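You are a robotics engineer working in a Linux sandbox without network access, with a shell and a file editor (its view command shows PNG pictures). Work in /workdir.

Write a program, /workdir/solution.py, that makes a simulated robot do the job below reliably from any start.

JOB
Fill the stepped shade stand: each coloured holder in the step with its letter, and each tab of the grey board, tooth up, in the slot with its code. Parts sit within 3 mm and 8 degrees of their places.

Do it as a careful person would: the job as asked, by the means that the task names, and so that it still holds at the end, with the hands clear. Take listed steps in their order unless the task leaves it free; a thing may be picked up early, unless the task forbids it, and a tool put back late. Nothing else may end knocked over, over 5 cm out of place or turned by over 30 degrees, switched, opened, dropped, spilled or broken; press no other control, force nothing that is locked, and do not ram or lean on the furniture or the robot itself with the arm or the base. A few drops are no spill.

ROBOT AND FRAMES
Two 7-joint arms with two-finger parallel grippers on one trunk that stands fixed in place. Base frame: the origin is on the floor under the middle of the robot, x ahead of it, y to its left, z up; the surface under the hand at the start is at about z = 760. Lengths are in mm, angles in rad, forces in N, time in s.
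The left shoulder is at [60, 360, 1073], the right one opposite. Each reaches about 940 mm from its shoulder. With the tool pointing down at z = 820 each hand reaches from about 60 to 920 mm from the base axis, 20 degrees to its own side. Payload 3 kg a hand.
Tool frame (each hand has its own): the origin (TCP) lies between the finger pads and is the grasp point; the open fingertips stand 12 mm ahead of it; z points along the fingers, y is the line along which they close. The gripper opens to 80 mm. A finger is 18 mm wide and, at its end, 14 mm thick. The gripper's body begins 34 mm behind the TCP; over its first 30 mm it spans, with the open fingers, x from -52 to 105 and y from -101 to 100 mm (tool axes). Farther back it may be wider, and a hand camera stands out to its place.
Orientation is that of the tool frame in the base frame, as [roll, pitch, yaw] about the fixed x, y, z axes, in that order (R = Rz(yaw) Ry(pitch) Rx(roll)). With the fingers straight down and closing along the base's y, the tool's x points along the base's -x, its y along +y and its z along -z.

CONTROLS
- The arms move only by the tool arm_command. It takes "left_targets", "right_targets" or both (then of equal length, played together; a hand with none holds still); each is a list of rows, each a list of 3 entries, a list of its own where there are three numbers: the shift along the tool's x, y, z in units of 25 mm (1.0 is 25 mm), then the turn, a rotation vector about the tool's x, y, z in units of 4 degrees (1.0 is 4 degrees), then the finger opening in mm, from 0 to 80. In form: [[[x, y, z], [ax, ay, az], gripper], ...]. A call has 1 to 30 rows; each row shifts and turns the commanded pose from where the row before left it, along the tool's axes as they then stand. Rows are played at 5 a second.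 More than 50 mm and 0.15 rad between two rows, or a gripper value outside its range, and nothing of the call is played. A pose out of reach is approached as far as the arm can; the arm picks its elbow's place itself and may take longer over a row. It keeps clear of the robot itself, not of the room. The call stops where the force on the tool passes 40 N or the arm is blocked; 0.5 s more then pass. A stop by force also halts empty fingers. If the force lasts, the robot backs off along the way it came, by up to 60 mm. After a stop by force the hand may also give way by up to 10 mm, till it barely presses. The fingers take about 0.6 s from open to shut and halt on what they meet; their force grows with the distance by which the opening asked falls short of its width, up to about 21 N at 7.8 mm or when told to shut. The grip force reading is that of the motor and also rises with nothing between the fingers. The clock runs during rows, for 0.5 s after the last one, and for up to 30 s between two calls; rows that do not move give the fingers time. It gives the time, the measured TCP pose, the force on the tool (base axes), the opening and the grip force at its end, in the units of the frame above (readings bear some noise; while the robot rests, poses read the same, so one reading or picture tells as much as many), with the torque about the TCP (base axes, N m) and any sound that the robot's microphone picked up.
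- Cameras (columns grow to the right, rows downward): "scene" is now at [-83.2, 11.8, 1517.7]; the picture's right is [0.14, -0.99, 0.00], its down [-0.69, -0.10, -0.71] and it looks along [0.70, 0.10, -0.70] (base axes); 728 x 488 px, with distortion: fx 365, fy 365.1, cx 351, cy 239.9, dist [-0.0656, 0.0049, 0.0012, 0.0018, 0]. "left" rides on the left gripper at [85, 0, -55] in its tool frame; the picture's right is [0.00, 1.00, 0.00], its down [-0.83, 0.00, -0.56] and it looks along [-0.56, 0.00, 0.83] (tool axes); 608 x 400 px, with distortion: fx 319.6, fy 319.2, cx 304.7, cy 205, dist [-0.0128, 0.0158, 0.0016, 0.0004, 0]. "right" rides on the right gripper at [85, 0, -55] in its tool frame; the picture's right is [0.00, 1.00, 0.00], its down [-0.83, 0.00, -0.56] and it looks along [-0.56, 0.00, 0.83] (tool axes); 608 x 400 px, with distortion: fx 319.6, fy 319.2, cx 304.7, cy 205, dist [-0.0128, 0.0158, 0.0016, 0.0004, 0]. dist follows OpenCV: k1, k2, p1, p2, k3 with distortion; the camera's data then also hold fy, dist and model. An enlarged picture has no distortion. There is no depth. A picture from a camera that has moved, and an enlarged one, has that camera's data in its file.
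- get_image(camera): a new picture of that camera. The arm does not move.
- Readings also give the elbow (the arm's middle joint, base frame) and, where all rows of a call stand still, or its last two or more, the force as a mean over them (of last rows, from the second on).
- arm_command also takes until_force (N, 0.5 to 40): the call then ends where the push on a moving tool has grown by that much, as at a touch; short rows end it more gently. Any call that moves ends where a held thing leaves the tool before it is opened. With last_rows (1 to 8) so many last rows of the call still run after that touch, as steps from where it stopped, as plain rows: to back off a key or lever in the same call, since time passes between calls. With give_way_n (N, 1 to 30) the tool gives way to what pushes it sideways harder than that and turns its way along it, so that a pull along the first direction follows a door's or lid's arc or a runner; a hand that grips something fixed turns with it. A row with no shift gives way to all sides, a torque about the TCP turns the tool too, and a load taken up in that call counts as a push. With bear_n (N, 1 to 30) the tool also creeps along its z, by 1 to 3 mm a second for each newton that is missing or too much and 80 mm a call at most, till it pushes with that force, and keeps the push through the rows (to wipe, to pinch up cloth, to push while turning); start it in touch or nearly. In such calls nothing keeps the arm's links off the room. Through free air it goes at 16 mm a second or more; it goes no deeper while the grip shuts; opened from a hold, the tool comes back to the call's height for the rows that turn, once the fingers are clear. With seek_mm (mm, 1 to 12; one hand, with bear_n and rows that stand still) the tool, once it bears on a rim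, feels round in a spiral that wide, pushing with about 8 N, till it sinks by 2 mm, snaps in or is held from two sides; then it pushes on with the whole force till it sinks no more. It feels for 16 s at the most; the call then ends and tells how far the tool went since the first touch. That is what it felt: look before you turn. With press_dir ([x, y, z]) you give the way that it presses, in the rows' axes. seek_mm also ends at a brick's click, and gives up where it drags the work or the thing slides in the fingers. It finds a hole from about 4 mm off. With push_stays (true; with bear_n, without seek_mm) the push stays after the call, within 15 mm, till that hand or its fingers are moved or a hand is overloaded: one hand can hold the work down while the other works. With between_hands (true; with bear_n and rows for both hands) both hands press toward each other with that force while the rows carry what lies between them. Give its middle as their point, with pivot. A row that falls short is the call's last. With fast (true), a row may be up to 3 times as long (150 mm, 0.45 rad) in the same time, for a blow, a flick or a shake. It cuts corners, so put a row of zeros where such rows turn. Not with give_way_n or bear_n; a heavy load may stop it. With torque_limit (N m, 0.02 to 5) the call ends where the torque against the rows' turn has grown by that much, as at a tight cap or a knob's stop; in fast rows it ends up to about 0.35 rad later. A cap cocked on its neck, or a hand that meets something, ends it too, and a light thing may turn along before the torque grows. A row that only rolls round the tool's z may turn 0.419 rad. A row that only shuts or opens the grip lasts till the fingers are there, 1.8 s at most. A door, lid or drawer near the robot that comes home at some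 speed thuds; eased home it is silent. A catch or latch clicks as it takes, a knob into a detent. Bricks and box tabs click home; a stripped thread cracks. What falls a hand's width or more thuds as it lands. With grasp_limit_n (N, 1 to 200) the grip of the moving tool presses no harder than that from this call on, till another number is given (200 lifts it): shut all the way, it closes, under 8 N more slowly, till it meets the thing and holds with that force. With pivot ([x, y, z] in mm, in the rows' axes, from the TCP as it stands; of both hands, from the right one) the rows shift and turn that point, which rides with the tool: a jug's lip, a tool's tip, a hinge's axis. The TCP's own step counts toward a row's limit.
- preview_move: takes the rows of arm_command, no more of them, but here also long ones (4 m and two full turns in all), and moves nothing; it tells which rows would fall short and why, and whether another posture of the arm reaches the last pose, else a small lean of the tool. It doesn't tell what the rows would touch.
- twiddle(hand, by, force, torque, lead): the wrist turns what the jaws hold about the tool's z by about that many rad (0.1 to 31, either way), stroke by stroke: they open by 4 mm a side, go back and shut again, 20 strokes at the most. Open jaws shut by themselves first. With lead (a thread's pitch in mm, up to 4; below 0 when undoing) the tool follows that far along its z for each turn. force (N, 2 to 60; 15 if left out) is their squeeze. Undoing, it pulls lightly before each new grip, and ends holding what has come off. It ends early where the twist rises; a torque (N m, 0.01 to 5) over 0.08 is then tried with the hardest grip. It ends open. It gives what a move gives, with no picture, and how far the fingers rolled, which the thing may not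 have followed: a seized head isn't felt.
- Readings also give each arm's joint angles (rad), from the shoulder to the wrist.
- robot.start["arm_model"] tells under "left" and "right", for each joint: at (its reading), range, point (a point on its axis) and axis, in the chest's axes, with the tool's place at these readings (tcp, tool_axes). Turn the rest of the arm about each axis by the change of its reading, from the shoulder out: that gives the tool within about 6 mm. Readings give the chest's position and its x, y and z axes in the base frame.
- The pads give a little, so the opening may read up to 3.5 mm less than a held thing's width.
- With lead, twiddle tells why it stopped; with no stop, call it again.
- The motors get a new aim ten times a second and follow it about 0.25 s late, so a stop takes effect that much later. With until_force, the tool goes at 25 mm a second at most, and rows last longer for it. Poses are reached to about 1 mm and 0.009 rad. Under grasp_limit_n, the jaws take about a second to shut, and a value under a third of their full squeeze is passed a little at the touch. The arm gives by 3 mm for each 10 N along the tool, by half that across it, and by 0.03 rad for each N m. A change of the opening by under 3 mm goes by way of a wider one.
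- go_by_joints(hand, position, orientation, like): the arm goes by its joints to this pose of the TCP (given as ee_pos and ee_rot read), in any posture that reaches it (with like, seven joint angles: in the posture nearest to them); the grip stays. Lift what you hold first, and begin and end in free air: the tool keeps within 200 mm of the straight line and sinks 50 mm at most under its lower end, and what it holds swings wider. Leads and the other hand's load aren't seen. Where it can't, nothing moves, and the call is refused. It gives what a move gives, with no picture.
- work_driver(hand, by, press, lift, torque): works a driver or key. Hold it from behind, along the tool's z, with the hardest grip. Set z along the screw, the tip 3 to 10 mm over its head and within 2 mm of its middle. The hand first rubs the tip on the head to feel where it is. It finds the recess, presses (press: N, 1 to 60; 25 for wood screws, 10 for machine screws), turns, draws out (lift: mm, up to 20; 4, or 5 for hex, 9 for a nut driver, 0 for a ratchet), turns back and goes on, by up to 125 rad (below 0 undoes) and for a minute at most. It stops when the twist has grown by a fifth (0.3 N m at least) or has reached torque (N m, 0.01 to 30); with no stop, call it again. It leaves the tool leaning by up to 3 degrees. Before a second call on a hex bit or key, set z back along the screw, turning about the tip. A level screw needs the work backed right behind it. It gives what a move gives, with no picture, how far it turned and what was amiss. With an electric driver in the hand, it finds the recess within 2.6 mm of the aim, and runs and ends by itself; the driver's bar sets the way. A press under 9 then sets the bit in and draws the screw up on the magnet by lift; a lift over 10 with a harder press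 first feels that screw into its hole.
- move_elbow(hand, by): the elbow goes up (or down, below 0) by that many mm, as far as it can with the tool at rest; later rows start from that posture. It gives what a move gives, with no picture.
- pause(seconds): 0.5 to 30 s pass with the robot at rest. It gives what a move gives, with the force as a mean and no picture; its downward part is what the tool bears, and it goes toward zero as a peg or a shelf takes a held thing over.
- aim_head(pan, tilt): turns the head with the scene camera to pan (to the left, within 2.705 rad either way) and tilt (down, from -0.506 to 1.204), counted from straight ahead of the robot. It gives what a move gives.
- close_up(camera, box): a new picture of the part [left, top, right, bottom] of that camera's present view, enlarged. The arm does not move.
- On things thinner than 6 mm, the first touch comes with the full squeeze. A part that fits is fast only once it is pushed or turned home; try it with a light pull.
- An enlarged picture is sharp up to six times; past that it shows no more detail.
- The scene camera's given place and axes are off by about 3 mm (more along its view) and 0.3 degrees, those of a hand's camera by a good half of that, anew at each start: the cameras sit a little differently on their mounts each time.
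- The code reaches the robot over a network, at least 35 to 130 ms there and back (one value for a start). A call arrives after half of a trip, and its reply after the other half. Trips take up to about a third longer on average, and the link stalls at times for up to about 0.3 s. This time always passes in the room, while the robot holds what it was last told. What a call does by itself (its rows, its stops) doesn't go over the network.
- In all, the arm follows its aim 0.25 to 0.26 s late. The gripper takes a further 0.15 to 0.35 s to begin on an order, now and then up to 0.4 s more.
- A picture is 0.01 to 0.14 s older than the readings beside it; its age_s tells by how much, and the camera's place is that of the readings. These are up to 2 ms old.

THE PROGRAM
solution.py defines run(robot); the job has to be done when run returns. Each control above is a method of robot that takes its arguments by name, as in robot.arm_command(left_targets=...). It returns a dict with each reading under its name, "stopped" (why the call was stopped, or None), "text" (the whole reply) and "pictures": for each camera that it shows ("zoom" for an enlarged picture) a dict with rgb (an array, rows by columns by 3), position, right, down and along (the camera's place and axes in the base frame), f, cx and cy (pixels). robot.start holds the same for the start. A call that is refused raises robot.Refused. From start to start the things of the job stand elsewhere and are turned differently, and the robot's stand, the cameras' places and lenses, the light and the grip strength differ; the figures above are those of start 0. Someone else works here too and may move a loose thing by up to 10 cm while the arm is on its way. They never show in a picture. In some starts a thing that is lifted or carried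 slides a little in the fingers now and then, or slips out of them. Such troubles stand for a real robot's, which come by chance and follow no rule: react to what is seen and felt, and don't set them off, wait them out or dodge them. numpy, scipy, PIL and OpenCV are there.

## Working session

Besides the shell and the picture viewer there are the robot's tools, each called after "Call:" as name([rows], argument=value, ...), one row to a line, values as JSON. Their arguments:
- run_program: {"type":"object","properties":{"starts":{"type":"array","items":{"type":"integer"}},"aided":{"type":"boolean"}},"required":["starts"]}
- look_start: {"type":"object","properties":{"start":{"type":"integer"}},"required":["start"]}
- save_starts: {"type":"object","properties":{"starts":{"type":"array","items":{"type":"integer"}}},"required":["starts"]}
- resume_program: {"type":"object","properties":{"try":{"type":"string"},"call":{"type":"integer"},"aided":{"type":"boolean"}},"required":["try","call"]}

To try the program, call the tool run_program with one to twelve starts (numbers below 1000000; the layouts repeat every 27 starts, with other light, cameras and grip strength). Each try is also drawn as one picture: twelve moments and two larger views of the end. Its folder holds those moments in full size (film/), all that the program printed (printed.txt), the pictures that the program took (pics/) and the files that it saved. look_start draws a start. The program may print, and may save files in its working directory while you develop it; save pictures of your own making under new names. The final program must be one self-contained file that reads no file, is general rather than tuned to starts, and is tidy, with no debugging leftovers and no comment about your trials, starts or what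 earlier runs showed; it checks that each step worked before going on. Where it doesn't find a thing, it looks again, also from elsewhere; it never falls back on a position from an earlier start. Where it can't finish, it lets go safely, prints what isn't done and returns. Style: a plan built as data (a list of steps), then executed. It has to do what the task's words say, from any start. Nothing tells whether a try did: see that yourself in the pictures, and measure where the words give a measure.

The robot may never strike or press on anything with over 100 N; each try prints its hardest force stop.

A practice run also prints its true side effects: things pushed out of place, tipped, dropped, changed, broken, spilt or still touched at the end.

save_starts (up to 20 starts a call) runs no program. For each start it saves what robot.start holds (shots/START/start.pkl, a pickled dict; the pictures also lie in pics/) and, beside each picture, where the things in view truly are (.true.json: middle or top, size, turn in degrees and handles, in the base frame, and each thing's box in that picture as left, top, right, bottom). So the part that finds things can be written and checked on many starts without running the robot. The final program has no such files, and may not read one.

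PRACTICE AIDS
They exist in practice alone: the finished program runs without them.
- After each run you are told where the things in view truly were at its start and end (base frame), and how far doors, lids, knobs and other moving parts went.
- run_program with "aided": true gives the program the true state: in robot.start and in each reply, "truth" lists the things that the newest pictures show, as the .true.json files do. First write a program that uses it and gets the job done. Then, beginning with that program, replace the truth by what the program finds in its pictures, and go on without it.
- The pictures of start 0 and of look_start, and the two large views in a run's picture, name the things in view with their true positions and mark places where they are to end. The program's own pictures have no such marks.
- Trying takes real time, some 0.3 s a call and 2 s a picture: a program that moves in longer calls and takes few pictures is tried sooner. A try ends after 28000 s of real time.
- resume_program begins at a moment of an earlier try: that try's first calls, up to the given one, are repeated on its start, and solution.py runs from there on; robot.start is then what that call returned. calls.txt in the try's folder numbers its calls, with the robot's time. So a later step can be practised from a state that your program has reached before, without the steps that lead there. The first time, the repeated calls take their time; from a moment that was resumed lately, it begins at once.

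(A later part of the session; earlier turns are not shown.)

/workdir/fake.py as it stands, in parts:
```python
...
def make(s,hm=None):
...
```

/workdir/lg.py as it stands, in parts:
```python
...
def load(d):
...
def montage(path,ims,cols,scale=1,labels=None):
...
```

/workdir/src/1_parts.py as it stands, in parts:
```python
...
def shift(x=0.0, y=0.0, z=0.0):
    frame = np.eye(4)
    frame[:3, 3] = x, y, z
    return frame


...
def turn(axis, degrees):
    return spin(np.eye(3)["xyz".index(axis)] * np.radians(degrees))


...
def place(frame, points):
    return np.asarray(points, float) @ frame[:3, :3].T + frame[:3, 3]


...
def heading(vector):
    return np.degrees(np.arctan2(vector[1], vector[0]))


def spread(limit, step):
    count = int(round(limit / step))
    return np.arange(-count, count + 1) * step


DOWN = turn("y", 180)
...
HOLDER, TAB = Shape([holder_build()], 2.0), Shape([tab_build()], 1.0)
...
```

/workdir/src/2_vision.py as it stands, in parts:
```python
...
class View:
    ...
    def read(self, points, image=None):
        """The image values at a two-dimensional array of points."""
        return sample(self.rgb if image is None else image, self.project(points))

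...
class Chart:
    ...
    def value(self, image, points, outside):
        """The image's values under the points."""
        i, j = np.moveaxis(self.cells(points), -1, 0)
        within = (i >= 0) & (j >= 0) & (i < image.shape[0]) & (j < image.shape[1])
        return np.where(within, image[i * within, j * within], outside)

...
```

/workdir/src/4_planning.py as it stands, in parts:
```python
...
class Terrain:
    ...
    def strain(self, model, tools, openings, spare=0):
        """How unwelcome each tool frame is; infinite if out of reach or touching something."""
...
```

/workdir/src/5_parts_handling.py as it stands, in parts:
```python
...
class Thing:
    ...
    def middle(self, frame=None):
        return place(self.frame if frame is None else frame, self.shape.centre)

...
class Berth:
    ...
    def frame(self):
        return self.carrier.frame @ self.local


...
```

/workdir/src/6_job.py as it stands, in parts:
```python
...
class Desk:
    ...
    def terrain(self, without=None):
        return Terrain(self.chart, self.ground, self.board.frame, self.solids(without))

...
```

Call:
run_program(starts=[100,105,110,116], aided=true)

```text
start 100: the program ran to its end; ended at 858 s after 401 calls; force stops 0; side effects: none; picture: runs/015_start100/film.png
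truly, at the start (base frame, mm): sample tab middle [648.0, 102.0, 794.0], turned -90.0 degrees; sample tab middle [700.0, 136.0, 794.0], turned -90.0 degrees; sample tab middle [648.0, -148.0, 794.0], turned -90.0 degrees; sample tab middle [700.0, -182.0, 794.0], turned -90.0 degrees; tab holder middle [507.0, -221.0, 772.0], turned 99.0 degrees; sample tab middle [648.0, -216.0, 794.0], turned -90.0 degrees; sample tab middle [700.0, 68.0, 794.0], turned -90.0 degrees; sample tab middle [700.0, -216.0, 794.0], turned -90.0 degrees; sample tab middle [648.0, 136.0, 794.0], turned -90.0 degrees; tab holder middle [564.0, 130.0, 778.0], turned 165.0 degrees; sample tab middle [700.0, -148.0, 794.0], turned -90.0 degrees; sample tab middle [648.0, -182.0, 794.0], turned -90.0 degrees; sample tab middle [648.0, 68.0, 794.0], turned -90.0 degrees; sample tab middle [700.0, 102.0, 794.0], turned -90.0 degrees; tab holder middle [553.0, -65.0, 778.0], turned -153.0 degrees; pink flask lid middle [688.0, -393.0, 975.0], turned -90.0 degrees
truly, at the end (base frame, mm): sample tab middle [640.0, -2.0, 814.0], turned -90.0 degrees; sample tab middle [640.0, -28.0, 814.0], turned -90.0 degrees; sample tab middle [640.0, -53.0, 814.0], turned -90.0 degrees; sample tab middle [640.0, -77.0, 814.0], turned -90.0 degrees; tab holder middle [634.0, -40.0, 788.0], turned -90.0 degrees; sample tab middle [678.0, -3.0, 825.0], turned -90.0 degrees; sample tab middle [679.0, -27.0, 825.0], turned -90.0 degrees; sample tab middle [678.0, -52.0, 825.0], turned -90.0 degrees; sample tab middle [678.0, -78.0, 825.0], turned -90.0 degrees; tab holder middle [672.0, -40.0, 799.0], turned -90.0 degrees; sample tab middle [716.0, -3.0, 836.0], turned -90.0 degrees; sample tab middle [716.0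, -27.0, 836.0], turned -90.0 degrees; sample tab middle [716.0, -52.0, 836.0], turned -90.0 degrees; sample tab middle [716.0, -77.0, 836.0], turned -90.0 degrees; tab holder middle [710.0, -40.0, 810.0], turned -90.0 degrees; pink flask lid middle [688.0, -393.0, 975.0], turned -90.0 degrees
truly, parts that move: lamp head turns from 0 (shut) to 35 (open) degrees: -0 at the start, -0 to -0 on the way, -0 at the end; powder jar lid turns from 0 (shut) to 170 (open) degrees: 128 at the start, 128 to 128 on the way, 128 at the end; tweezers slide lock slides from 0 (shut) to 80 (open) mm: 0 at the start, 0 to 0 on the way, 0 at the end
seat holder A: holder A does not stay in its place
All holders and tabs are in their places.

start 105: the program ran to its end; ended at 685 s after 370 calls; force stops 0; side effects: none; picture: runs/015_start105/film.png
truly, at the start (base frame, mm): sample tab middle [748.0, 252.0, 794.0], turned -90.0 degrees; sample tab middle [800.0, 286.0, 794.0], turned -90.0 degrees; sample tab middle [748.0, 2.0, 794.0], turned -90.0 degrees; sample tab middle [800.0, -32.0, 794.0], turned -90.0 degrees; tab holder middle [673.0, -120.0, 776.0], turned 120.0 degrees; sample tab middle [748.0, -66.0, 794.0], turned -90.0 degrees; sample tab middle [800.0, 218.0, 794.0], turned -90.0 degrees; sample tab middle [800.0, -66.0, 794.0], turned -90.0 degrees; sample tab middle [748.0, 286.0, 794.0], turned -90.0 degrees; tab holder middle [645.0, 291.0, 778.0], turned -121.0 degrees; sample tab middle [800.0, 2.0, 794.0], turned -90.0 degrees; sample tab middle [748.0, -32.0, 794.0], turned -90.0 degrees; sample tab middle [748.0, 218.0, 794.0], turned -90.0 degrees; sample tab middle [800.0, 252.0, 794.0], turned -90.0 degrees; tab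 holder middle [641.0, 116.0, 778.0], turned -56.0 degrees; lamp button middle [807.0, 500.0, 1302.0], slid to -0.0 (shut 0.0, open 3.0)
truly, at the end (base frame, mm): sample tab middle [740.0, 148.0, 814.0], turned -90.0 degrees; sample tab middle [740.0, 123.0, 814.0], turned -90.0 degrees; sample tab middle [750.0, -21.0, 771.0], turned -177.0 degrees; sample tab middle [767.0, 3.0, 775.0], turned -82.0 degrees; tab holder middle [734.0, 110.0, 788.0], turned -90.0 degrees; sample tab middle [778.0, 147.0, 825.0], turned -90.0 degrees; sample tab middle [778.0, 122.0, 825.0], turned -90.0 degrees; sample tab middle [778.0, 97.0, 825.0], turned -90.0 degrees; sample tab middle [778.0, 72.0, 825.0], turned -90.0 degrees; tab holder middle [772.0, 110.0, 799.0], turned -90.0 degrees; sample tab middle [816.0, 147.0, 836.0], turned -90.0 degrees; sample tab middle [816.0, 122.0, 836.0], turned -90.0 degrees; sample tab middle [816.0, 97.0, 836.0], turned -90.0 degrees; sample tab middle [816.0, 72.0, 836.0], turned -90.0 degrees; tab holder middle [810.0, 110.0, 810.0], turned -90.0 degrees
truly, parts that move: lamp button slides from 0 (shut) to 3 (open) mm: -0 at the start, -0 to -0 on the way, -0 at the end; lamp head turns from 0 (shut) to 35 (open) degrees: -0 at the start, -0 to -0 on the way, -0 at the end; powder jar lid turns from 0 (shut) to 170 (open) degrees: 128 at the start, 128 to 128 on the way, 128 at the end; tweezers slide lock slides from 0 (shut) to 80 (open) mm: 0 at the start, 0 to 0 on the way, 0 at the end
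tab A4: the right arm stopped: stopped in row 8 (right hand): the held thing left the tool; the commanded pose is now the measured one
put a tab into holder A: tab A4 is nowhere to be seen
tab A3: tab A3 is not properly between the fingers
tab A3: tab A3 is not properly between the fingers
tab A3: tab A3 is not properly between the fingers
put a tab into holder A: tab A3 is nowhere to be seen
put a tab into holder A: tab A4 is nowhere to be seen
put a tab into holder A: tab A4 is nowhere to be seen
put a tab into holder A: tab A4 is nowhere to be seen
put a tab into holder A: tab A4 is nowhere to be seen
put a tab into holder A: tab A4 is nowhere to be seen
Not in place: tab A3, tab A4

start 110: the program ran to its end; ended at 664 s after 346 calls; force stops 0; side effects: none; picture: runs/015_start110/film.png
truly, at the start (base frame, mm): sample tab middle [698.0, 152.0, 794.0], turned -90.0 degrees; sample tab middle [750.0, 186.0, 794.0], turned -90.0 degrees; sample tab middle [698.0, -98.0, 794.0], turned -90.0 degrees; sample tab middle [750.0, -132.0, 794.0], turned -90.0 degrees; tab holder middle [619.0, -159.0, 778.0], turned -105.0 degrees; sample tab middle [698.0, -166.0, 794.0], turned -90.0 degrees; sample tab middle [750.0, 118.0, 794.0], turned -90.0 degrees; sample tab middle [750.0, -166.0, 794.0], turned -90.0 degrees; sample tab middle [698.0, 186.0, 794.0], turned -90.0 degrees; tab holder middle [645.0, 235.0, 776.0], turned 74.0 degrees; sample tab middle [750.0, -98.0, 794.0], turned -90.0 degrees; sample tab middle [698.0, -132.0, 794.0], turned -90.0 degrees; sample tab middle [698.0, 118.0, 794.0], turned -90.0 degrees; sample tab middle [750.0, 152.0, 794.0], turned -90.0 degrees; tab holder middle [595.0, 44.0, 778.0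], turned -94.0 degrees; pink flask lid middle [738.0, -343.0, 975.0], turned -90.0 degrees
truly, at the end (base frame, mm): sample tab middle [690.0, 47.0, 814.0], turned -90.0 degrees; sample tab middle [690.0, 21.0, 809.0], turned -90.0 degrees; sample tab middle [690.0, -3.0, 814.0], turned -90.0 degrees; sample tab middle [690.0, -28.0, 814.0], turned -90.0 degrees; tab holder middle [684.0, 10.0, 788.0], turned -90.0 degrees; sample tab middle [727.0, 48.0, 825.0], turned -90.0 degrees; sample tab middle [727.0, 22.0, 825.0], turned -90.0 degrees; sample tab middle [727.0, -2.0, 825.0], turned -90.0 degrees; sample tab middle [727.0, -27.0, 825.0], turned -90.0 degrees; tab holder middle [722.0, 10.0, 799.0], turned -90.0 degrees; sample tab middle [766.0, 47.0, 836.0], turned -90.0 degrees; sample tab middle [766.0, 22.0, 836.0], turned -90.0 degrees; sample tab middle [766.0, -3.0, 836.0], turned -90.0 degrees; sample tab middle [766.0, -28.0, 836.0], turned -90.0 degrees; tab holder middle [760.0, 10.0, 810.0], turned -90.0 degrees; pink flask lid middle [738.0, -343.0, 975.0], turned -90.0 degrees
truly, parts that move: lamp head turns from 0 (shut) to 35 (open) degrees: -0 at the start, -0 to -0 on the way, -0 at the end; lamp button slides from 0 (shut) to 3 (open) mm: -0 at the start, -0 to -0 on the way, -0 at the end; powder jar lid turns from 0 (shut) to 170 (open) degrees: 128 at the start, 128 to 128 on the way, 128 at the end; tweezers slide lock slides from 0 (shut) to 80 (open) mm: 0 at the start, 0 to 0 on the way, 0 at the end
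All holders and tabs are in their places.

start 116: the program ran to its end; ended at 644 s after 336 calls; force stops 0; side effects: none; picture: runs/015_start116/film.png
truly, at the start (base frame, mm): sample tab middle [648.0, 52.0, 794.0], turned -90.0 degrees; sample tab middle [700.0, 86.0, 794.0], turned -90.0 degrees; sample tab middle [648.0, -198.0, 794.0], turned -90.0 degrees; sample tab middle [700.0, -232.0, 794.0], turned -90.0 degrees; tab holder middle [554.0, -160.0, 778.0], turned -80.0 degrees; sample tab middle [648.0, -266.0, 794.0], turned -90.0 degrees; sample tab middle [700.0, 18.0, 794.0], turned -90.0 degrees; sample tab middle [700.0, -266.0, 794.0], turned -90.0 degrees; sample tab middle [648.0, 86.0, 794.0], turned -90.0 degrees; tab holder middle [719.0, 218.0, 772.0], turned 92.0 degrees; sample tab middle [700.0, -198.0, 794.0], turned -90.0 degrees; sample tab middle [648.0, -232.0, 794.0], turned -90.0 degrees; sample tab middle [648.0, 18.0, 794.0], turned -90.0 degrees; sample tab middle [700.0, 52.0, 794.0], turned -90.0 degrees; tab holder middle [757.0, -15.0, 775.0], turned 88.0 degrees; pink flask lid middle [688.0, -443.0, 975.0], turned -90.0 degrees
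truly, at the end (base frame, mm): sample tab middle [640.0, -53.0, 814.0], turned -90.0 degrees; sample tab middle [640.0, -78.0, 814.0], turned -90.0 degrees; sample tab middle [640.0, -103.0, 814.0], turned -90.0 degrees; sample tab middle [640.0, -128.0, 814.0], turned -90.0 degrees; tab holder middle [634.0, -90.0, 788.0], turned -90.0 degrees; sample tab middle [678.0, -53.0, 825.0], turned -90.0 degrees; sample tab middle [678.0, -78.0, 825.0], turned -90.0 degrees; sample tab middle [678.0, -103.0, 825.0], turned -90.0 degrees; sample tab middle [678.0, -128.0, 825.0], turned -90.0 degrees; tab holder middle [672.0, -90.0, 799.0], turned -90.0 degrees; sample tab middle [716.0, -52.0, 836.0], turned -90.0 degrees; sample tab middle [716.0, -78.0, 836.0], turned -89.0 degrees; sample tab middle [715.0, -103.0, 836.0], turned -90.0 degrees; sample tab middle [716.0, -128.0, 836.0], turned -90.0 degrees; tab holder middle [710.0, -90.0, 810.0], turned -90.0 degrees; pink flask lid middle [688.0, -443.0, 975.0], turned -90.0 degrees
truly, parts that move: lamp head turns from 0 (shut) to 35 (open) degrees: -0 at the start, -0 to -0 on the way, -0 at the end; powder jar lid turns from 0 (shut) to 170 (open) degrees: 128 at the start, 128 to 128 on the way, 128 at the end; tweezers slide lock slides from 0 (shut) to 80 (open) mm: 0 at the start, 0 to 0 on the way, 0 at the end
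All holders and tabs are in their places.
```

```bash
cd /workdir && n(){ cut -c1-170 runs/$1/notes.txt | grep -v -E "watch|STEP|detour"; }; n 015_start110 | awk '/leg tab A2/,/leg tab B/' | head -24; echo; n 015_start105 | awk '/leg tab A4/,/leg tab A[12]/' | head -50; echo;  n 015_start100 | awk '/calibrated/,/leg holder B/' | head -70
```

```text
[193 t380.4] leg tab A2 left [0.0, 0.0, 37.5] [0.0, -0.0, -1.0] 3.0 [6.1, 12.5, 10.0]
[196 t385.6] carrier the board 0.77 [-0.01, 0.31, -0.04] -0.0
[199 t390.5] gripped tab A2 2.5 -0.17 -0.28 [-0.2, 0.8, 0.6]
[202 t394.7] held tab A2 2.5 0.82 [-0.07, -0.49, 0.04] [0.07, 0.77, -0.57]
[202 t394.7] carrier holder A 0.95 [-0.56, 0.24, -0.02] 0.0
[203 t396.1] settled 2.5 [0.05, 0.44, -0.09]
[204 t397.5] entered True [1.65, 0.04, 12.01] [-0.1, 0.2, -1.4] 2.5
[208 t404.7] inspect tab A2 0.69 [-0.65, 0.72, -0.68] [-0.3, 2.43, -0.25]
[208 t404.7] leg tab B3 right [0.0, 0.0, 46.0] [0.13, 0.0, -0.99] 9.6 [6.1, -12.5, 10.0]

[143 t281.1] leg tab A4 right [0.0, 0.0, 46.0] [0.26, 0.0, -0.97] 9.6 [6.1, -37.5, 10.0]
[147 t295.7] carrier the board 0.79 [0.18, -0.1, 0.0] 0.0
[151 t301.7] gripped tab A4 8.7 0.42 -0.15 [0.8, 0.0, -0.6]
[153 t305.6] TROUBLE tab A4 the right arm stopped: stopped in row 8 (right hand): the held thing left the tool; the commanded pose is now the measured one
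[157 t310.8] inspect tab A4 0.42 [3.52, 0.25, -0.12] [-1.34, 0.45, -0.82]
[157 t310.8] TROUBLE put a tab into holder A tab A4 is nowhere to be seen
[157 t310.8] leg tab A1 left [0.0, 0.0, 37.5] [0.0, -0.0, -1.0] 3.0 [6.1, 37.5, 10.0]

[89 t169.6] calibrated 8 3.87 [1.53, 1.2, -0.88, -0.0, 0.0, -0.0, -1.73, 1.96, 2.33, -0.0, 0.0, -0.0, -0.18, 0.2, 2.23, -0.0, -0.0, 0.0]
[89 t169.6] board [639.93, -40.0, 765.86] -0.04 ['A', 'B', 'C']
[89 t169.6] map None
[94 t182.8] codes ['C3', 'A1', 'B4', 'B2', 'C4', 'A2', 'A3', 'C2', 'B1', 'C1', 'A4', 'B3'] [0.83, 0.82, 0.78, 0.81, 0.81, 0.85, 0.86, 0.81, 0.8, 0.79, 0.83, 0.81] True
[94 t182.8] guess holder A 0.65 [503.93, -223.04, 778.0]
[96 t186.9] rests [0.83, 0.45, 0.45, 0.42, 0.42, 0.42] 6
[96 t186.9] search holder A 0.83 [507.43, -221.52, 772.2] [123.46, 10.95, -122.66]
[96 t186.9] guess holder B 0.91 [563.93, 127.96, 778.0]
[98 t201.4] rests [0.85, 0.61] 2
[98 t201.4] search holder B 0.92 [564.43, 130.14, 776.47] [2.41, -0.83, -105.18]
[98 t201.4] guess holder C 0.78 [551.93, -70.04, 778.0]
[100 t211.3] rests [0.83, 0.52] 2
[100 t211.3] search holder C 0.83 [553.49, -65.06, 775.87] [2.1, -1.72, -62.7]
[100 t211.3] leg holder A right [-10.92, 20.0, 12.0] [0.97, -0.26, 0.0] 24.0 [-40.0, -135.0, 50.0]
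[104 t238.2] hover holder A 0.67 [-0.23, 1.53, -0.91] [0.3, -3.1, 0.28]
[104 t238.2] both holder A [507.64, -220.95, 771.13] [122.33, 10.17, -123.87]
[108 t244.7] gripped holder A 23.3 -0.09 0.82 [0.3, 0.5, -0.4]
[112 t251.8] held holder A 23.3 0.99 [-0.02, 1.28, -0.21] [-0.19, 0.39, 0.57]
[113 t253.1] settled 1.0 [-0.19, -0.52, 0.22]
[114 t254.1] entered False [-0.08, -0.51, 1.12] [0.2, 0.0, -0.2] 23.3
[119 t262.9] inspect holder A 0.87 [0.19, -0.68, -0.04] [-0.24, 0.13, 0.13]
[119 t262.9] leg holder A left [0.0, 37.0, 28.0] [0.0, -0.0, -1.0] 24.0 [-6.0, 0.0, 10.0]
[123 t275.0] hover holder A 0.48 [-0.94, -0.5, 0.0] [-0.25, -0.33, 0.37]
[126 t283.9] inspect holder A 0.84 [-0.25, -0.24, 0.44] [0.24, -0.29, -0.04]
[126 t283.9] leg holder A left [0.0, 37.0, 28.0] [0.0, -0.0, -1.0] 24.0 [-6.0, 0.0, 10.0]
[130 t294.4] hover holder A 0.49 [-0.59, 0.05, -0.38] [-0.35, 0.03, 0.34]
[133 t303.1] inspect holder A 0.79 [-0.2, -0.14, -0.16] [0.01, -0.06, -0.09]
[133 t303.1] leg holder A left [0.0, 37.0, 28.0] [0.0, -0.0, -1.0] 24.0 [-6.0, 0.0, 10.0]
[136 t312.7] hover holder A 0.49 [-0.51, 2.42, -0.07] [-0.42, 1.25, -2.35]
[139 t321.3] inspect holder A 0.86 [0.28, 0.08, -0.18] [-0.12, 0.03, 0.04]
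[139 t321.3] leg holder A left [0.0, 37.0, 28.0] [0.0, -0.0, -1.0] 24.0 [-6.0, 0.0, 10.0]
[142 t330.8] hover holder A 0.49 [-0.73, 2.59, -0.08] [-0.3, 1.53, -2.36]
[145 t339.6] inspect holder A 0.87 [-0.0, -0.18, 0.09] [0.0, 0.02, 0.03]
[145 t339.6] TROUBLE seat holder A holder A does not stay in its place
[145 t339.6] leg holder A left [0.0, 37.0, 28.0] [0.0, -0.0, -1.0] 24.0 [-6.0, 0.0, 10.0]
[148 t349.1] hover holder A 0.49 [-0.78, -0.2, -0.19] [-0.38, -0.17, 0.63]
[151 t358.1] inspect holder A 0.84 [0.09, 0.02, -0.11] [0.02, -0.08, -0.01]
[151 t358.1] leg holder A left [0.0, 37.0, 28.0] [0.0, -0.0, -1.0] 24.0 [-6.0, 0.0, 10.0]
[154 t367.5] hover holder A 0.49 [-0.43, 0.1, 0.08] [-0.03, 0.3, 0.36]
[157 t376.2] inspect holder A 0.86 [-0.16, 0.35, 0.41] [0.01, 0.14, -0.07]
[157 t376.2] leg holder A left [0.0, 37.0, 28.0] [0.0, -0.0, -1.0] 24.0 [-6.0, 0.0, 10.0]
[160 t385.5] hover holder A 0.48 [-0.35, -0.22, -0.67] [0.03, -0.11, 0.29]
[163 t394.4] inspect holder A 0.86 [0.03, -0.32, -0.33] [0.02, -0.06, 0.07]
[163 t394.4] leg holder A left [0.0, 37.0, 28.0] [0.0, -0.0, -1.0] 24.0 [-6.0, 0.0, 10.0]
[166 t403.9] hover holder A 0.5 [-0.04, 0.46, -0.36] [0.23, 0.21, -0.09]
[166 t403.9] both holder A [587.83, -176.09, 815.47] [68.98, -69.78, -68.97]
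[169 t409.2] gripped holder A 23.0 0.69 -0.21 [-0.1, 0.3, 0.5]
[172 t415.9] held holder A 23.0 0.92 [-0.21, 0.49, 0.47] [-0.33, 0.3, 0.09]
[172 t415.9] carrier the stand 0.8 [0.23, -0.79, 0.06] 0.05
[174 t418.5] settled 2.96 [-0.14, 0.34, -0.93]
[175 t419.5] entered False [-0.14, 0.04, 4.27] [-0.2, -0.2, 0.5] 23.0
[179 t426.0] carrier the stand 0.98 [-0.22, 0.57, -0.02] -0.0
[179 t426.0] inspect holder A 0.91 [-0.11, 0.19, 0.1] [-0.51, -0.58, -0.17]
[179 t426.0] leg holder B right [0.0, 0.0, 28.0] [0.0, 0.0, -1.0] 24.0 [32.0, 0.0, 21.0]
```

```bash
cd /workdir && cat > tr.py <<'E'
# tr.py rundir a b : calls with poses and the true tabs/holders near the hand
import sys,lg,numpy as np
L=lg.load(sys.argv[1]);a,b=int(sys.argv[2]),int(sys.argv[3]);side=None
for i in range(a,b):
    n,kw,r=L[i]
    if n=='arm_command':
        side='left' if 'left_targets' in kw else 'right';P=np.array(r[side+'_ee_pos'])
        print(i,side,len(kw[side+'_targets']),{k:v for k,v in kw.items() if 'targets' not in k},r['t'],P,r[side+'_gripper_width'],r[side+'_grip_force'],r[side+'_force'],(r['stopped'] or '')[:90],[k+':'+str(r[k]) for k in r if 'sound' in k or 'heard' in k])
    else: print(i,n)
    if side and r.get('truth'):
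        T=[t for t in r['truth'] if t['name'] in('sample tab','tab holder') and np.linalg.norm(np.array(t['centre'])-P)<float(sys.argv[4] if len(sys.argv)>4 else 26)]
        print('      ',[(t['name'][-3:],t['centre'],t['yaw'],t['tilt']) for t in T])
E
python3 tr.py runs/015_start110 199 209; python3 tr.py runs/015_start105 148 158; grep -n "leg tab A3" runs/015_start105/notes.txt | head -3;  python3 - <<'E'
import lg
L=lg.load('/workdir/runs/015_start105');print(L[153][2]['text']);print(L[153][2].keys())
E
```

```text
199 left 1 {} 390.5 [750. 186. 804.] 2.5 21.6 [-0.2, 0.8, 0.6]  []
       [('tab', [750.0, 186.0, 794.0], -90.0, 0)]
200 left 5 {} 392.1 [749.2 186.1 848.3] 2.5 22.0 [-0.4, 0.9, -0.7]  []
       [('tab', [749.0, 186.0, 839.0], -90.0, 0)]
201 left 10 {} 394.7 [687.4  21.6 847. ] 2.5 21.9 [-0.2, 0.1, -0.6]  []
       [('tab', [688.0, 22.0, 838.0], -90.0, 0)]
202 close_up
       [('tab', [688.0, 21.0, 838.0], -90.0, 0)]
203 left 2 {} 396.1 [689.8  22.3 840.1] 2.5 21.8 [0.2, 0.1, -0.6]  []
       [('tab', [690.0, 22.0, 831.0], -90.0, 1)]
204 left 6 {'until_force': 4} 397.5 [691.4  21.9 835.7] 2.5 22.0 [-0.1, 0.2, -1.4] stopped in row 4 (left hand): the force on the tool changed by as much as was asked; the c []
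       [('tab', [691.0, 22.0, 826.0], -89.0, 1)]
205 left 1 {} 398.7 [691.4  21.8 835.8] 16.3 0.0 [0.0, 0.7, -0.2]  []
       [('tab', [694.0, 22.0, 825.0], -89.0, 9)]
206 left 4 {} 400.0 [691.1  21.9 879.7] 16.3 0.0 [0.1, -0.4, 0.4]  []
       []
207 left 14 {} 404.7 [670.3  10.7 894.8] 80.0 0.1 [0.1, 1.2, 0.1]  []
       []
208 close_up
       []
148 right 10 {'until_force': 6} 298.6 [800.3 -34.5 811.6] 17.3 0.1 [0.6, -0.8, -0.5]  []
       [('tab', [800.0, -32.0, 794.0], -90.0, 0)]
149 right 2 {} 299.6 [799.7 -33.1 811.8] 17.3 0.0 [-0.5, -0.1, -0.1]  []
       [('tab', [800.0, -32.0, 794.0], -90.0, 0)]
150 right 2 {} 300.5 [799.7 -32.2 812. ] 17.3 0.1 [0.1, -0.2, 0.9]  []
       [('tab', [800.0, -32.0, 794.0], -90.0, 0)]
151 right 1 {} 301.7 [799.8 -32.3 812. ] 8.7 26.3 [0.8, 0.0, -0.6]  []
       [('tab', [800.0, -32.0, 795.0], -90.0, 0)]
152 right 5 {} 303.2 [799.2 -30.3 856.4] 8.7 25.8 [-0.5, 0.5, 0.0]  []
       [('tab', [799.0, -30.0, 839.0], -90.0, 0)]
153 right 8 {} 305.6 [738.6  73.  855.2] 0.0 18.8 [-0.4, 0.7, 0.7] stopped in row 8 (right hand): the held thing left the tool; the commanded pose is now the []
       []
154 right 1 {} 306.8 [738.3  72.6 854.9] 16.0 0.1 [0.6, 0.6, 0.3]  []
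       []
155 right 4 {} 308.3 [737.5  73.  900.2] 16.0 0.0 [-0.2, -0.1, 0.6]  []
       []
156 right 4 {} 310.8 [720.1  72.6 918.8] 80.1 0.1 [0.6, -0.9, 0.5]  []
       []
157 close_up
       []
113:[187 t365.2] leg tab A3 left [0.0, 0.0, 37.5] [0.0, -0.0, -1.0] 3.0 [6.1, -12.5, 10.0]
119:[197 t387.2] leg tab A3 left [0.0, 0.0, 37.5] [0.0, -0.0, -1.0] 3.0 [6.1, -12.5, 10.0]
125:[207 t408.6] leg tab A3 left [0.0, 0.0, 36.88] [0.0, 0.13, -0.99] 3.0 [6.1, -12.5, 10.0]
t: 305.6
left_ee_pos: [385.0, 449.6, 939.7]
left_ee_rot: [3.138, 0.0, 2.36]
left_force: [-0.2, -0.7, 0.7]
left_moment: [0.04, 0.06, 0.0]
left_gripper_width: 79.5
left_grip_force: 0.1
left_joint angles: [-0.208, -0.428, -0.07, 2.894, -0.051, 0.672, -1.016]
left_elbow: [4.5, 354.8, 1394.1]
right_ee_pos: [738.6, 73.0, 855.2]
right_ee_rot: [-3.138, 0.263, -3.14]
right_force: [-0.4, 0.7, 0.7]
right_moment: [-0.02, 0.02, 0.02]
right_gripper_width: 0.0
right_grip_force: 18.8
right_joint angles: [0.721, 0.993, -0.195, 1.171, 0.01, 0.773, 0.62]
right_elbow: [299.4, -168.6, 1177.5]
right joints allow a turn about the tool's z of: [1.745, -4.538]
chest position: [0.0, 0.2, 1073.0]
chest axes: [[1.0, 0.0, 0.0], [0.0, 1.0, 0.0], [0.0, 0.0, 1.0]]
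head pan, tilt: [-0.117, 0.595]
stopped in row 8 (right hand): the held thing left the tool; the commanded pose is now the measured one
dict_keys(['stopped', 'text', 't', 'left_ee_pos', 'left_ee_rot', 'left_force', 'left_moment', 'left_gripper_width', 'left_grip_force', 'left_joint angles', 'left_elbow', 'right_ee_pos', 'right_ee_rot', 'right_force', 'right_moment', 'right_gripper_width', 'right_grip_force', 'right_joint angles', 'right_elbow', "right joints allow a turn about the tool's z of", 'chest position', 'chest axes', 'head pan, tilt', 'stopped in row 8 (right hand)', 'truth', 'pictures'])
```

```bash
cd /workdir && n(){ cut -c1-170 runs/$1/notes.txt | grep -v -E "watch|STEP|detour"; }; n 015_start105 | awk '/leg tab A3/,/leg tab [BC]/' | head -40; grep -h entered runs/015*/notes.txt | grep True
```

```text
[187 t365.2] leg tab A3 left [0.0, 0.0, 37.5] [0.0, -0.0, -1.0] 3.0 [6.1, -12.5, 10.0]
[189 t369.6] carrier the board 0.71 [0.26, -0.18, 0.04] -0.0
[192 t379.0] gripped tab A3 9.6 -0.63 -8.03 [-0.9, 0.7, 10.5]
[192 t379.0] TROUBLE tab A3 tab A3 is not properly between the fingers
[197 t387.2] inspect tab A3 0.83 [-2.15, -0.64, -0.91] [-0.15, 0.35, 1.11]
[197 t387.2] leg tab A3 left [0.0, 0.0, 37.5] [0.0, -0.0, -1.0] 3.0 [6.1, -12.5, 10.0]
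[199 t391.3] carrier the board 0.77 [-0.3, 0.19, 0.03] -0.01
[202 t400.8] gripped tab A3 9.4 0.18 -1.6 [1.4, 0.3, 3.5]
[202 t400.8] TROUBLE tab A3 tab A3 is not properly between the fingers
[207 t408.6] inspect tab A3 0.88 [-0.55, 2.79, 1.39] [-0.2, -1.69, -0.84]
[207 t408.6] leg tab A3 left [0.0, 0.0, 36.88] [0.0, 0.13, -0.99] 3.0 [6.1, -12.5, 10.0]
[209 t412.7] hover tab A3 0.51 [-2.89, 3.26, -0.14] [0.27, -0.18, 0.21]
[209 t412.7] both tab A3 [744.84, 8.24, 796.14] [-1.0, -0.22, -0.07]
[211 t421.2] gripped tab A3 9.6 0.32 -1.86 [2.2, 0.4, 2.2]
[211 t421.2] TROUBLE tab A3 tab A3 is not properly between the fingers
[216 t429.0] inspect tab A3 0.55 [1.51, -2.11, 0.05] [-0.25, -3.06, -0.46]
[216 t429.0] TROUBLE put a tab into holder A tab A3 is nowhere to be seen
[216 t429.0] TROUBLE put a tab into holder A tab A4 is nowhere to be seen
[216 t429.0] TROUBLE put a tab into holder A tab A4 is nowhere to be seen
[216 t429.0] TROUBLE put a tab into holder A tab A4 is nowhere to be seen
[216 t429.0] TROUBLE put a tab into holder A tab A4 is nowhere to be seen
[216 t429.0] TROUBLE put a tab into holder A tab A4 is nowhere to be seen
[216 t429.0] leg tab C1 left [0.0, 0.0, 46.0] [0.13, 0.0, -0.99] 9.6 [8.0, 142.0, 0.0]
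[139 t272.8] entered True [0.48, -0.46, 4.42] [-0.8, 1.0, -0.6] 24.0
[294 t562.4] entered True [1.97, 0.27, 13.12] [0.5, 0.8, 0.5] 2.1
[204 t397.5] entered True [1.65, 0.04, 12.01] [-0.1, 0.2, -1.4] 2.5
[221 t432.6] entered True [0.28, 0.06, 11.92] [-1.2, -0.3, -0.4] 8.6
[216 t424.4] entered True [-0.65, 0.72, 12.93] [0.9, -0.7, -0.7] 8.4
```

```bash
cd /workdir && python3 lg.py runs/015_start105 3 0.66 157 189 197 199 207 216 && cp v/a.png v/b.png && python3 lg.py runs/015_start110 2 0.8 202 208 && python3 - <<'E'
import cv2,numpy as np
a=cv2.imread('/workdir/v/b.png');b=cv2.imread('/workdir/v/a.png');c=np.zeros((b.shape[0],a.shape[1],3),np.uint8);c[:,:b.shape[1]]=b;cv2.imwrite('/workdir/v/a.png',np.vstack([a,c]))
E
```

```text
(no output)
```

View /workdir/v/a.png

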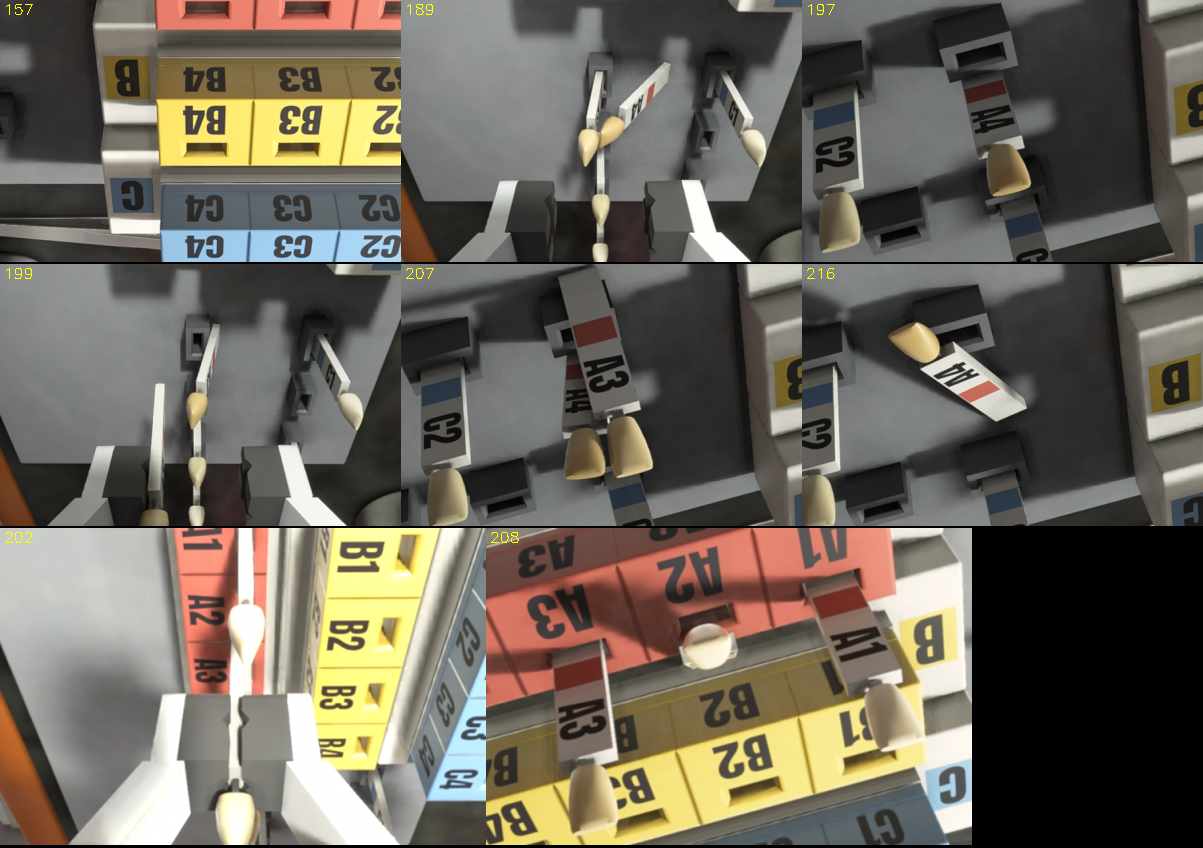

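```bash
cd /workdir && cat > slid.py <<'E'
# in-hand drift of carried parts from truth logs
import sys,lg,numpy as np,pickle
from scipy.spatial.transform import Rotation as R
def load(d):
    f=open(d+'/log.pkl','rb');out=[]
    while True:
        try: n,kw,r=pickle.load(f)
        except EOFError: return out
        r.pop('pictures',None);out.append((n,kw,r))
for d in sys.argv[1:]:
    L=load(d);ref=None;n=0;ev=[]
    for i,(nm,kw,r) in enumerate(L):
        if nm!='arm_command' or 'refused' in r: continue
        side='left' if 'left_targets' in kw else 'right';g=kw[side+'_targets'][-1][2];w=r[side+'_gripper_width']
        if r['stopped'] and 'left the tool' in r['stopped']: ev.append(f'LOST@{i}')
        if g>0 or w<1.5: ref=None;continue
        P=np.array(r[side+'_ee_pos']);Rm=R.from_euler('xyz',r[side+'_ee_rot']).as_matrix()
        T=[t for t in r.get('truth') or [] if t['name']==('tab holder' if w>15 else 'sample tab')]
        T=sorted(T,key=lambda t:np.linalg.norm(t['centre']-P))
        if not T or np.linalg.norm(T[0]['centre']-P)>(60 if w>15 else 30): continue
        loc=(T[0]['centre']-P)@Rm
        if ref is None: ref=loc;n+=1;tilt=T[0]['tilt']
        elif np.linalg.norm(loc-ref)>1.7 or (w<15 and abs(T[0]['tilt']-tilt)>2): ev.append(f'{i}:w{w:.0f}{np.round(loc-ref,1).tolist()}t{T[0]["tilt"]}');ref=loc;tilt=T[0]['tilt']
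    print(d[5:],n,'carries',*ev)
E
python3 slid.py runs/013* runs/015*
```

```text
013_start0 15 carries 86:w24[0.0, 0.8, 2.8]t2 283:w2[-1.1, 0.5, 3.1]t0
013_start12 8 carries
013_start21 9 carries
013_start3 11 carries 189:w24[-1.1, 0.4, 1.6]t34
015_start100 16 carries
015_start105 18 carries LOST@153
015_start110 16 carries
015_start116 15 carries
```

```bash
cd /workdir && export OMP_NUM_THREADS=1 && cat > t34.py <<'E'
exec(open('fake.py').read().split("if __name__=='__main__':\n  for s")[0])
def setup(s,flip=0,hm=None):
    j=make(s,hm);H=sorted(j.H,key=lambda h:h['centre'][1]);H=[H[0],H[2],H[1]]
    for l,h in zip('ABC',H): j.holders[l].frame=shift(*h['centre'])@turn('z',h['yaw']+90+flip)@turn('y',h['tilt'] if h['tilt']>30 else 0)@shift(0,0,-12)
    return j
def top(j,k=0.9,x0=290,y0=40,extra=()):
    T=j.terrain();u,v=np.meshgrid(np.arange(608),np.arange(400));B=j.board.frame
    h=j.chart.value(T.heights[0],place(B,np.dstack([(x0-v/k),(y0-u/k),0*u])),760)-760
    im=cv2.applyColorMap(np.uint8(np.clip(h*1.1+15,0,255)),cv2.COLORMAP_TURBO)[:,:,::-1].copy();im[h<1]=0
    for P in extra:
        for p in place(inv(B),P): cv2.circle(im,(int((y0-p[1])*k),int((x0-p[0])*k)),0,(255,255,255))
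    return im
if __name__=='__main__':
    S=[6,7,23,26,17,9,18,21];ims=[]
    for s in S:
        j=setup(s);ims.append(top(j));print(s,j.board.frame[:2,3],[(place(inv(j.board.frame),h['centre']).round().tolist(),h['yaw'],h['tilt']) for h in j.H])
    lg.montage('v/a.png',ims,3,0.66,S)
E
python3 t34.py
```

```text
6 [690.  10.] [([31.0, -248.0, 9.0], -113.0, 4), ([-17.0, 286.0, 6.0], 23.0, 0), ([-88.0, -29.0, 12.0], -179.0, 0)]
7 [740. -90.] [([39.0, -236.0, 6.0], 179.0, 0), ([-79.0, 165.0, 12.0], 177.0, 0), ([1.0, 273.0, 6.0], 104.0, 0)]
23 [740.  60.] [([-74.0, 159.0, 12.0], 132.0, 0), ([-7.0, 263.0, 6.0], -2.0, 0), ([-35.0, -254.0, 6.0], -154.0, 0)]
26 [690.  10.] [([32.0, -263.0, 6.0], 163.0, 0), ([79.0, 298.0, 6.0], 94.0, 0), ([-75.0, 0.0, 12.0], -90.0, 0)]
17 [740. 110.] [([-53.0, -150.0, 12.0], -109.0, 0), ([-79.0, 203.0, 12.0], 104.0, 0), ([29.0, -261.0, 6.0], 10.0, 0)]
9 [640. -40.] [([-37.0, -258.0, 6.0], 45.0, 0), ([-46.0, 201.0, 12.0], -115.0, 0), ([116.0, -152.0, 7.0], -82.0, 59)]
18 [690.  60.] [([-83.0, 10.0, 12.0], -45.0, 0), ([-96.0, 194.0, 12.0], -116.0, 0), ([157.0, -382.0, 6.0], -56.0, 0)]
21 [690.  60.] [([-44.0, -324.0, 6.0], -126.0, 0), ([50.0, 297.0, 6.0], 147.0, 0), ([-39.0, 179.0, 12.0], 103.0, 0)]
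```

View /workdir/v/a.png

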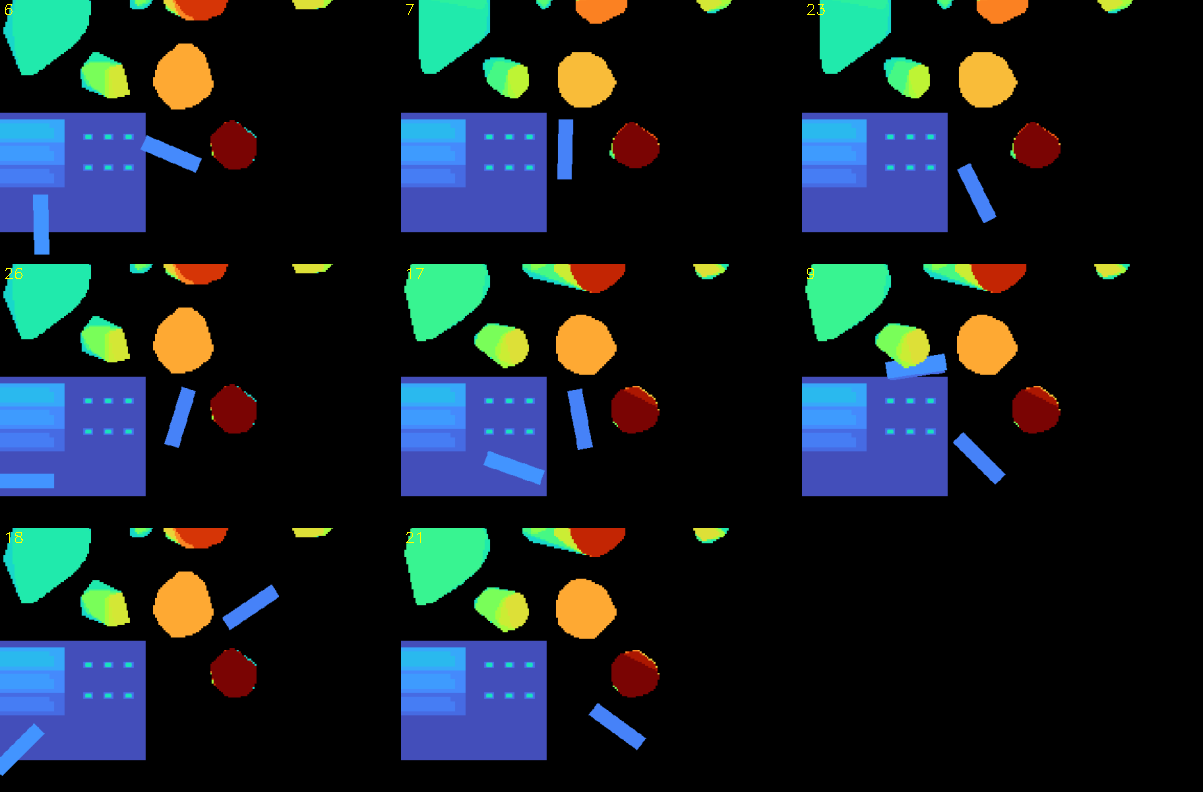

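```bash
cd /workdir && export OMP_NUM_THREADS=1 && cat > t35.py <<'E'
exec(open('t34.py').read().split("if __name__=='__main__':\n    S=")[0])
from collections import Counter
def rough(level):
    out=[]
    for off,flip,skew,lean,roll,depth in itertools.product((-44,-33,-20,0,20,33,44),(-90,90),spread(45,15),spread(45,15),(-25,-12,0,12,25),(6,)):
        R=turn('z',skew)@turn('x',lean)@turn('y',roll)@turn('z',flip)@DOWN
        w=24/np.cos(np.radians(skew))+18*abs(np.tan(np.radians(skew)))+14+8*abs(roll)/25
        if w>80: continue
        tips=place(R,[(x,y,12) for x in (-9,9) for y in (-12,12)])
        rise=-max(tips[:2:1,2].min() if 0 else tips[[0,2],2].min(),tips[[1,3],2].min())-depth
        out.append((level@shift(0,off,12+rise)@R,w,(off,flip,skew,lean,roll)))
    return out
for s in map(int,sys.argv[2:]):
    j=setup(s,hm=None if sys.argv[1]=='st' else sys.argv[1]);h=j.holders['C' if s==9 else 'A']
    if s==9:
        h=min(j.holders.values(),key=lambda h:-h.middle()[0])
    ax=h.frame[:3,1];level=shift(*h.middle())@turn('z',heading(ax)-90)
    T=j.terrain(h);G=rough(level);t=time.time()
    for a in j.arms:
        st=np.concatenate([T.strain(a.model,np.array([g[0] for g in G[k:k+300]]),[g[1] for g in G[k:k+300]]) for k in range(0,len(G),300)])
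        ok=[(round(x+(abs(g[2][2])+abs(g[2][4]))/10,1),[int(v) for v in g[2]]) for g,x in zip(G,st) if x<99]
        print(s,a.side,len(ok),'of',len(G),sorted(ok)[:5],round(time.time()-t))
E
python3 t35.py st 6 7 9 18 23 26; python3 t35.py ideal 9 18
```

```text
6 left 0 of 3430 [] 1
6 right 1 of 3430 [(np.float64(6.0), [-33, 90, 15, -45, -25])] 5
7 left 0 of 3430 [] 1
7 right 10 of 3430 [(np.float64(6.3), [-44, -90, -30, 0, 12]), (np.float64(6.3), [-44, 90, -45, 0, 12]), (np.float64(6.3), [-44, 90, -30, 0, 12]), (np.float64(6.7), [-33, -90, -15, 15, 12]), (np.float64(6.7), [-33, 90, -15, 15, 12])] 4
9 left 0 of 3430 [] 1
9 right 0 of 3430 [] 5
18 left 0 of 3430 [] 1
18 right 6 of 3430 [(np.float64(6.6), [-20, -90, -15, 45, -25]), (np.float64(6.9), [-20, -90, -30, 45, -12]), (np.float64(7.5), [-44, -90, -30, 45, -25]), (np.float64(7.7), [-44, -90, -45, 45, -12]), (np.float64(7.9), [-33, -90, -30, 45, -12])] 4
23 left 191 of 3430 [(np.float64(1.2), [-44, -90, 0, 30, -12]), (np.float64(1.2), [-44, -90, 0, 45, -12]), (np.float64(1.3), [-33, -90, 0, 30, -12]), (np.float64(1.3), [-33, -90, 0, 45, -12]), (np.float64(1.5), [-20, -90, 0, 45, -12])] 2
23 right 238 of 3430 [(np.float64(1.2), [-44, -90, 0, 0, -12]), (np.float64(1.2), [-44, 90, 0, 0, -12]), (np.float64(1.5), [-44, -90, -15, 0, 0]), (np.float64(1.5), [-44, 90, -15, 0, 0]), (np.float64(1.5), [-33, -90, -15, 0, 0])] 5
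26 left 10 of 3430 [(np.float64(2.4), [-44, -90, 0, 45, 12]), (np.float64(2.4), [-44, -90, 15, 45, 0]), (np.float64(3.9), [-33, -90, 15, 45, 0]), (np.float64(5.0), [-44, -90, 30, 45, -12]), (np.float64(5.9), [-44, -90, -15, 45, 12])] 1
26 right 11 of 3430 [(np.float64(5.8), [-44, -90, -15, 45, 12]), (np.float64(6.4), [-44, -90, 30, 45, -12]), (np.float64(6.5), [-44, 90, -45, 0, 0]), (np.float64(7.5), [-44, 90, -45, 0, 12]), (np.float64(7.6), [-44, 90, -30, 0, 12])] 5
9 left 0 of 3430 [] 1
9 right 0 of 3430 [] 4
18 left 0 of 3430 [] 1
18 right 7 of 3430 [(np.float64(5.9), [-33, -90, -30, 45, -12]), (np.float64(6.6), [-20, -90, -15, 45, -25]), (np.float64(6.9), [-20, -90, -30, 45, -12]), (np.float64(7.5), [-44, -90, -30, 45, -25]), (np.float64(7.5), [-33, -90, -15, 45, -25])] 3
```

```bash
cd /workdir && export OMP_NUM_THREADS=1 && cat > t36.py <<'E'
exec(open('t34.py').read().split("if __name__=='__main__':\n    S=")[0])
def touches(level,top):
    out=[]
    for off,yaw,lx,ly in itertools.product((-42,-25,0,25,42),range(0,360,15),(-45,-30,-15,0,15,30,45),(-30,-15,0,15,30)):
        R=turn('z',yaw)@turn('x',ly)@turn('y',lx)@DOWN
        tips=place(R,[(x,y,12) for x in (-9,9) for y in (-14,14)]);low=tips[tips[:,2]<tips[:,2].min()+1].mean(0)
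        out.append((level@shift(0,off,top)@shift(*-low)@R,0,(off,yaw,lx,ly)))
    return out
for s in map(int,sys.argv[2:]):
    j=setup(s,hm=None if sys.argv[1]=='st' else sys.argv[1]);h=j.holders['C' if s==9 else 'A']
    if s==9:
        h=min(j.holders.values(),key=lambda h:-h.middle()[0])
    ax=h.frame[:3,1];level=shift(*h.middle())@turn('z',heading(ax)-90)
    T=j.terrain(h);G=touches(level,place(h.frame,HOLDER.corners)[:,2].max()-h.middle()[2]);t=time.time()
    for a in j.arms:
        st=np.concatenate([T.strain(a.model,np.array([g[0] for g in G[k:k+300]]),[g[1] for g in G[k:k+300]]) for k in range(0,len(G),300)])
        ok=[(float(round(x+(abs(g[2][2])+abs(g[2][3]))/20,1)),[int(v) for v in g[2]]) for g,x in zip(G,st) if x<99]
        print(s,a.side,len(ok),'of',len(G),sorted(ok)[:5],round(time.time()-t))
E
python3 t36.py st 6 7 9 18 26; python3 t36.py ideal 9 18
```

```text
6 left 0 of 4200 [] 1
6 right 8 of 4200 [(2.8, [0, 330, -15, 0]), (2.8, [0, 330, 0, -15]), (3.2, [0, 345, -15, 0]), (4.4, [42, 0, -15, 0]), (5.0, [-42, 105, 30, -30])] 6
7 left 0 of 4200 [] 1
7 right 62 of 4200 [(0.0, [-42, 30, 0, 0]), (0.0, [-42, 45, 0, 0]), (0.0, [-42, 60, 0, 0]), (0.0, [-25, 30, 0, 0]), (0.0, [-25, 45, 0, 0])] 5
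9 left 0 of 4200 [] 1
9 right 0 of 4200 [] 5
18 left 0 of 4200 [] 1
18 right 17 of 4200 [(4.1, [-42, 0, -30, 30]), (4.2, [-42, 210, 45, 0]), (4.6, [-42, 15, -30, 15]), (4.7, [-25, 105, -15, -30]), (5.0, [-42, 210, 45, 15])] 4
26 left 27 of 4200 [(3.1, [-42, 285, 45, 0]), (3.3, [-42, 60, -30, 15]), (3.3, [-42, 270, 45, -15]), (3.4, [-42, 75, -30, 15]), (3.7, [-42, 30, -15, 30])] 1
26 right 51 of 4200 [(2.0, [-42, 30, 0, 0]), (2.0, [-42, 45, 0, 0]), (2.0, [-42, 60, 0, 0]), (2.0, [-42, 75, 0, 0]), (2.0, [-42, 90, 0, 0])] 6
9 left 0 of 4200 [] 1
9 right 4 of 4200 [(4.2, [42, 120, 30, 15]), (4.2, [42, 150, 15, 30]), (4.2, [42, 330, -15, -30]), (5.0, [42, 135, 30, 30])] 5
18 left 0 of 4200 [] 1
18 right 8 of 4200 [(3.3, [-42, 75, -30, -30]), (3.3, [-42, 225, 45, 15]), (3.3, [-42, 255, 30, 30]), (4.2, [-42, 210, 45, 0]), (5.0, [-42, 210, 45, 15])] 3
```

```bash
cd /workdir && python3 lg.py runs/014_start9 2 1.0 $(python3 - <<'E'
import lg
L=lg.load('/workdir/runs/014_start9');c=[i for i,(n,kw,r) in enumerate(L) if n=='close_up' and kw['camera']!='scene'];print(c[20],c[35],c[40],c[45])
E
)
```

```text
(no output)
```

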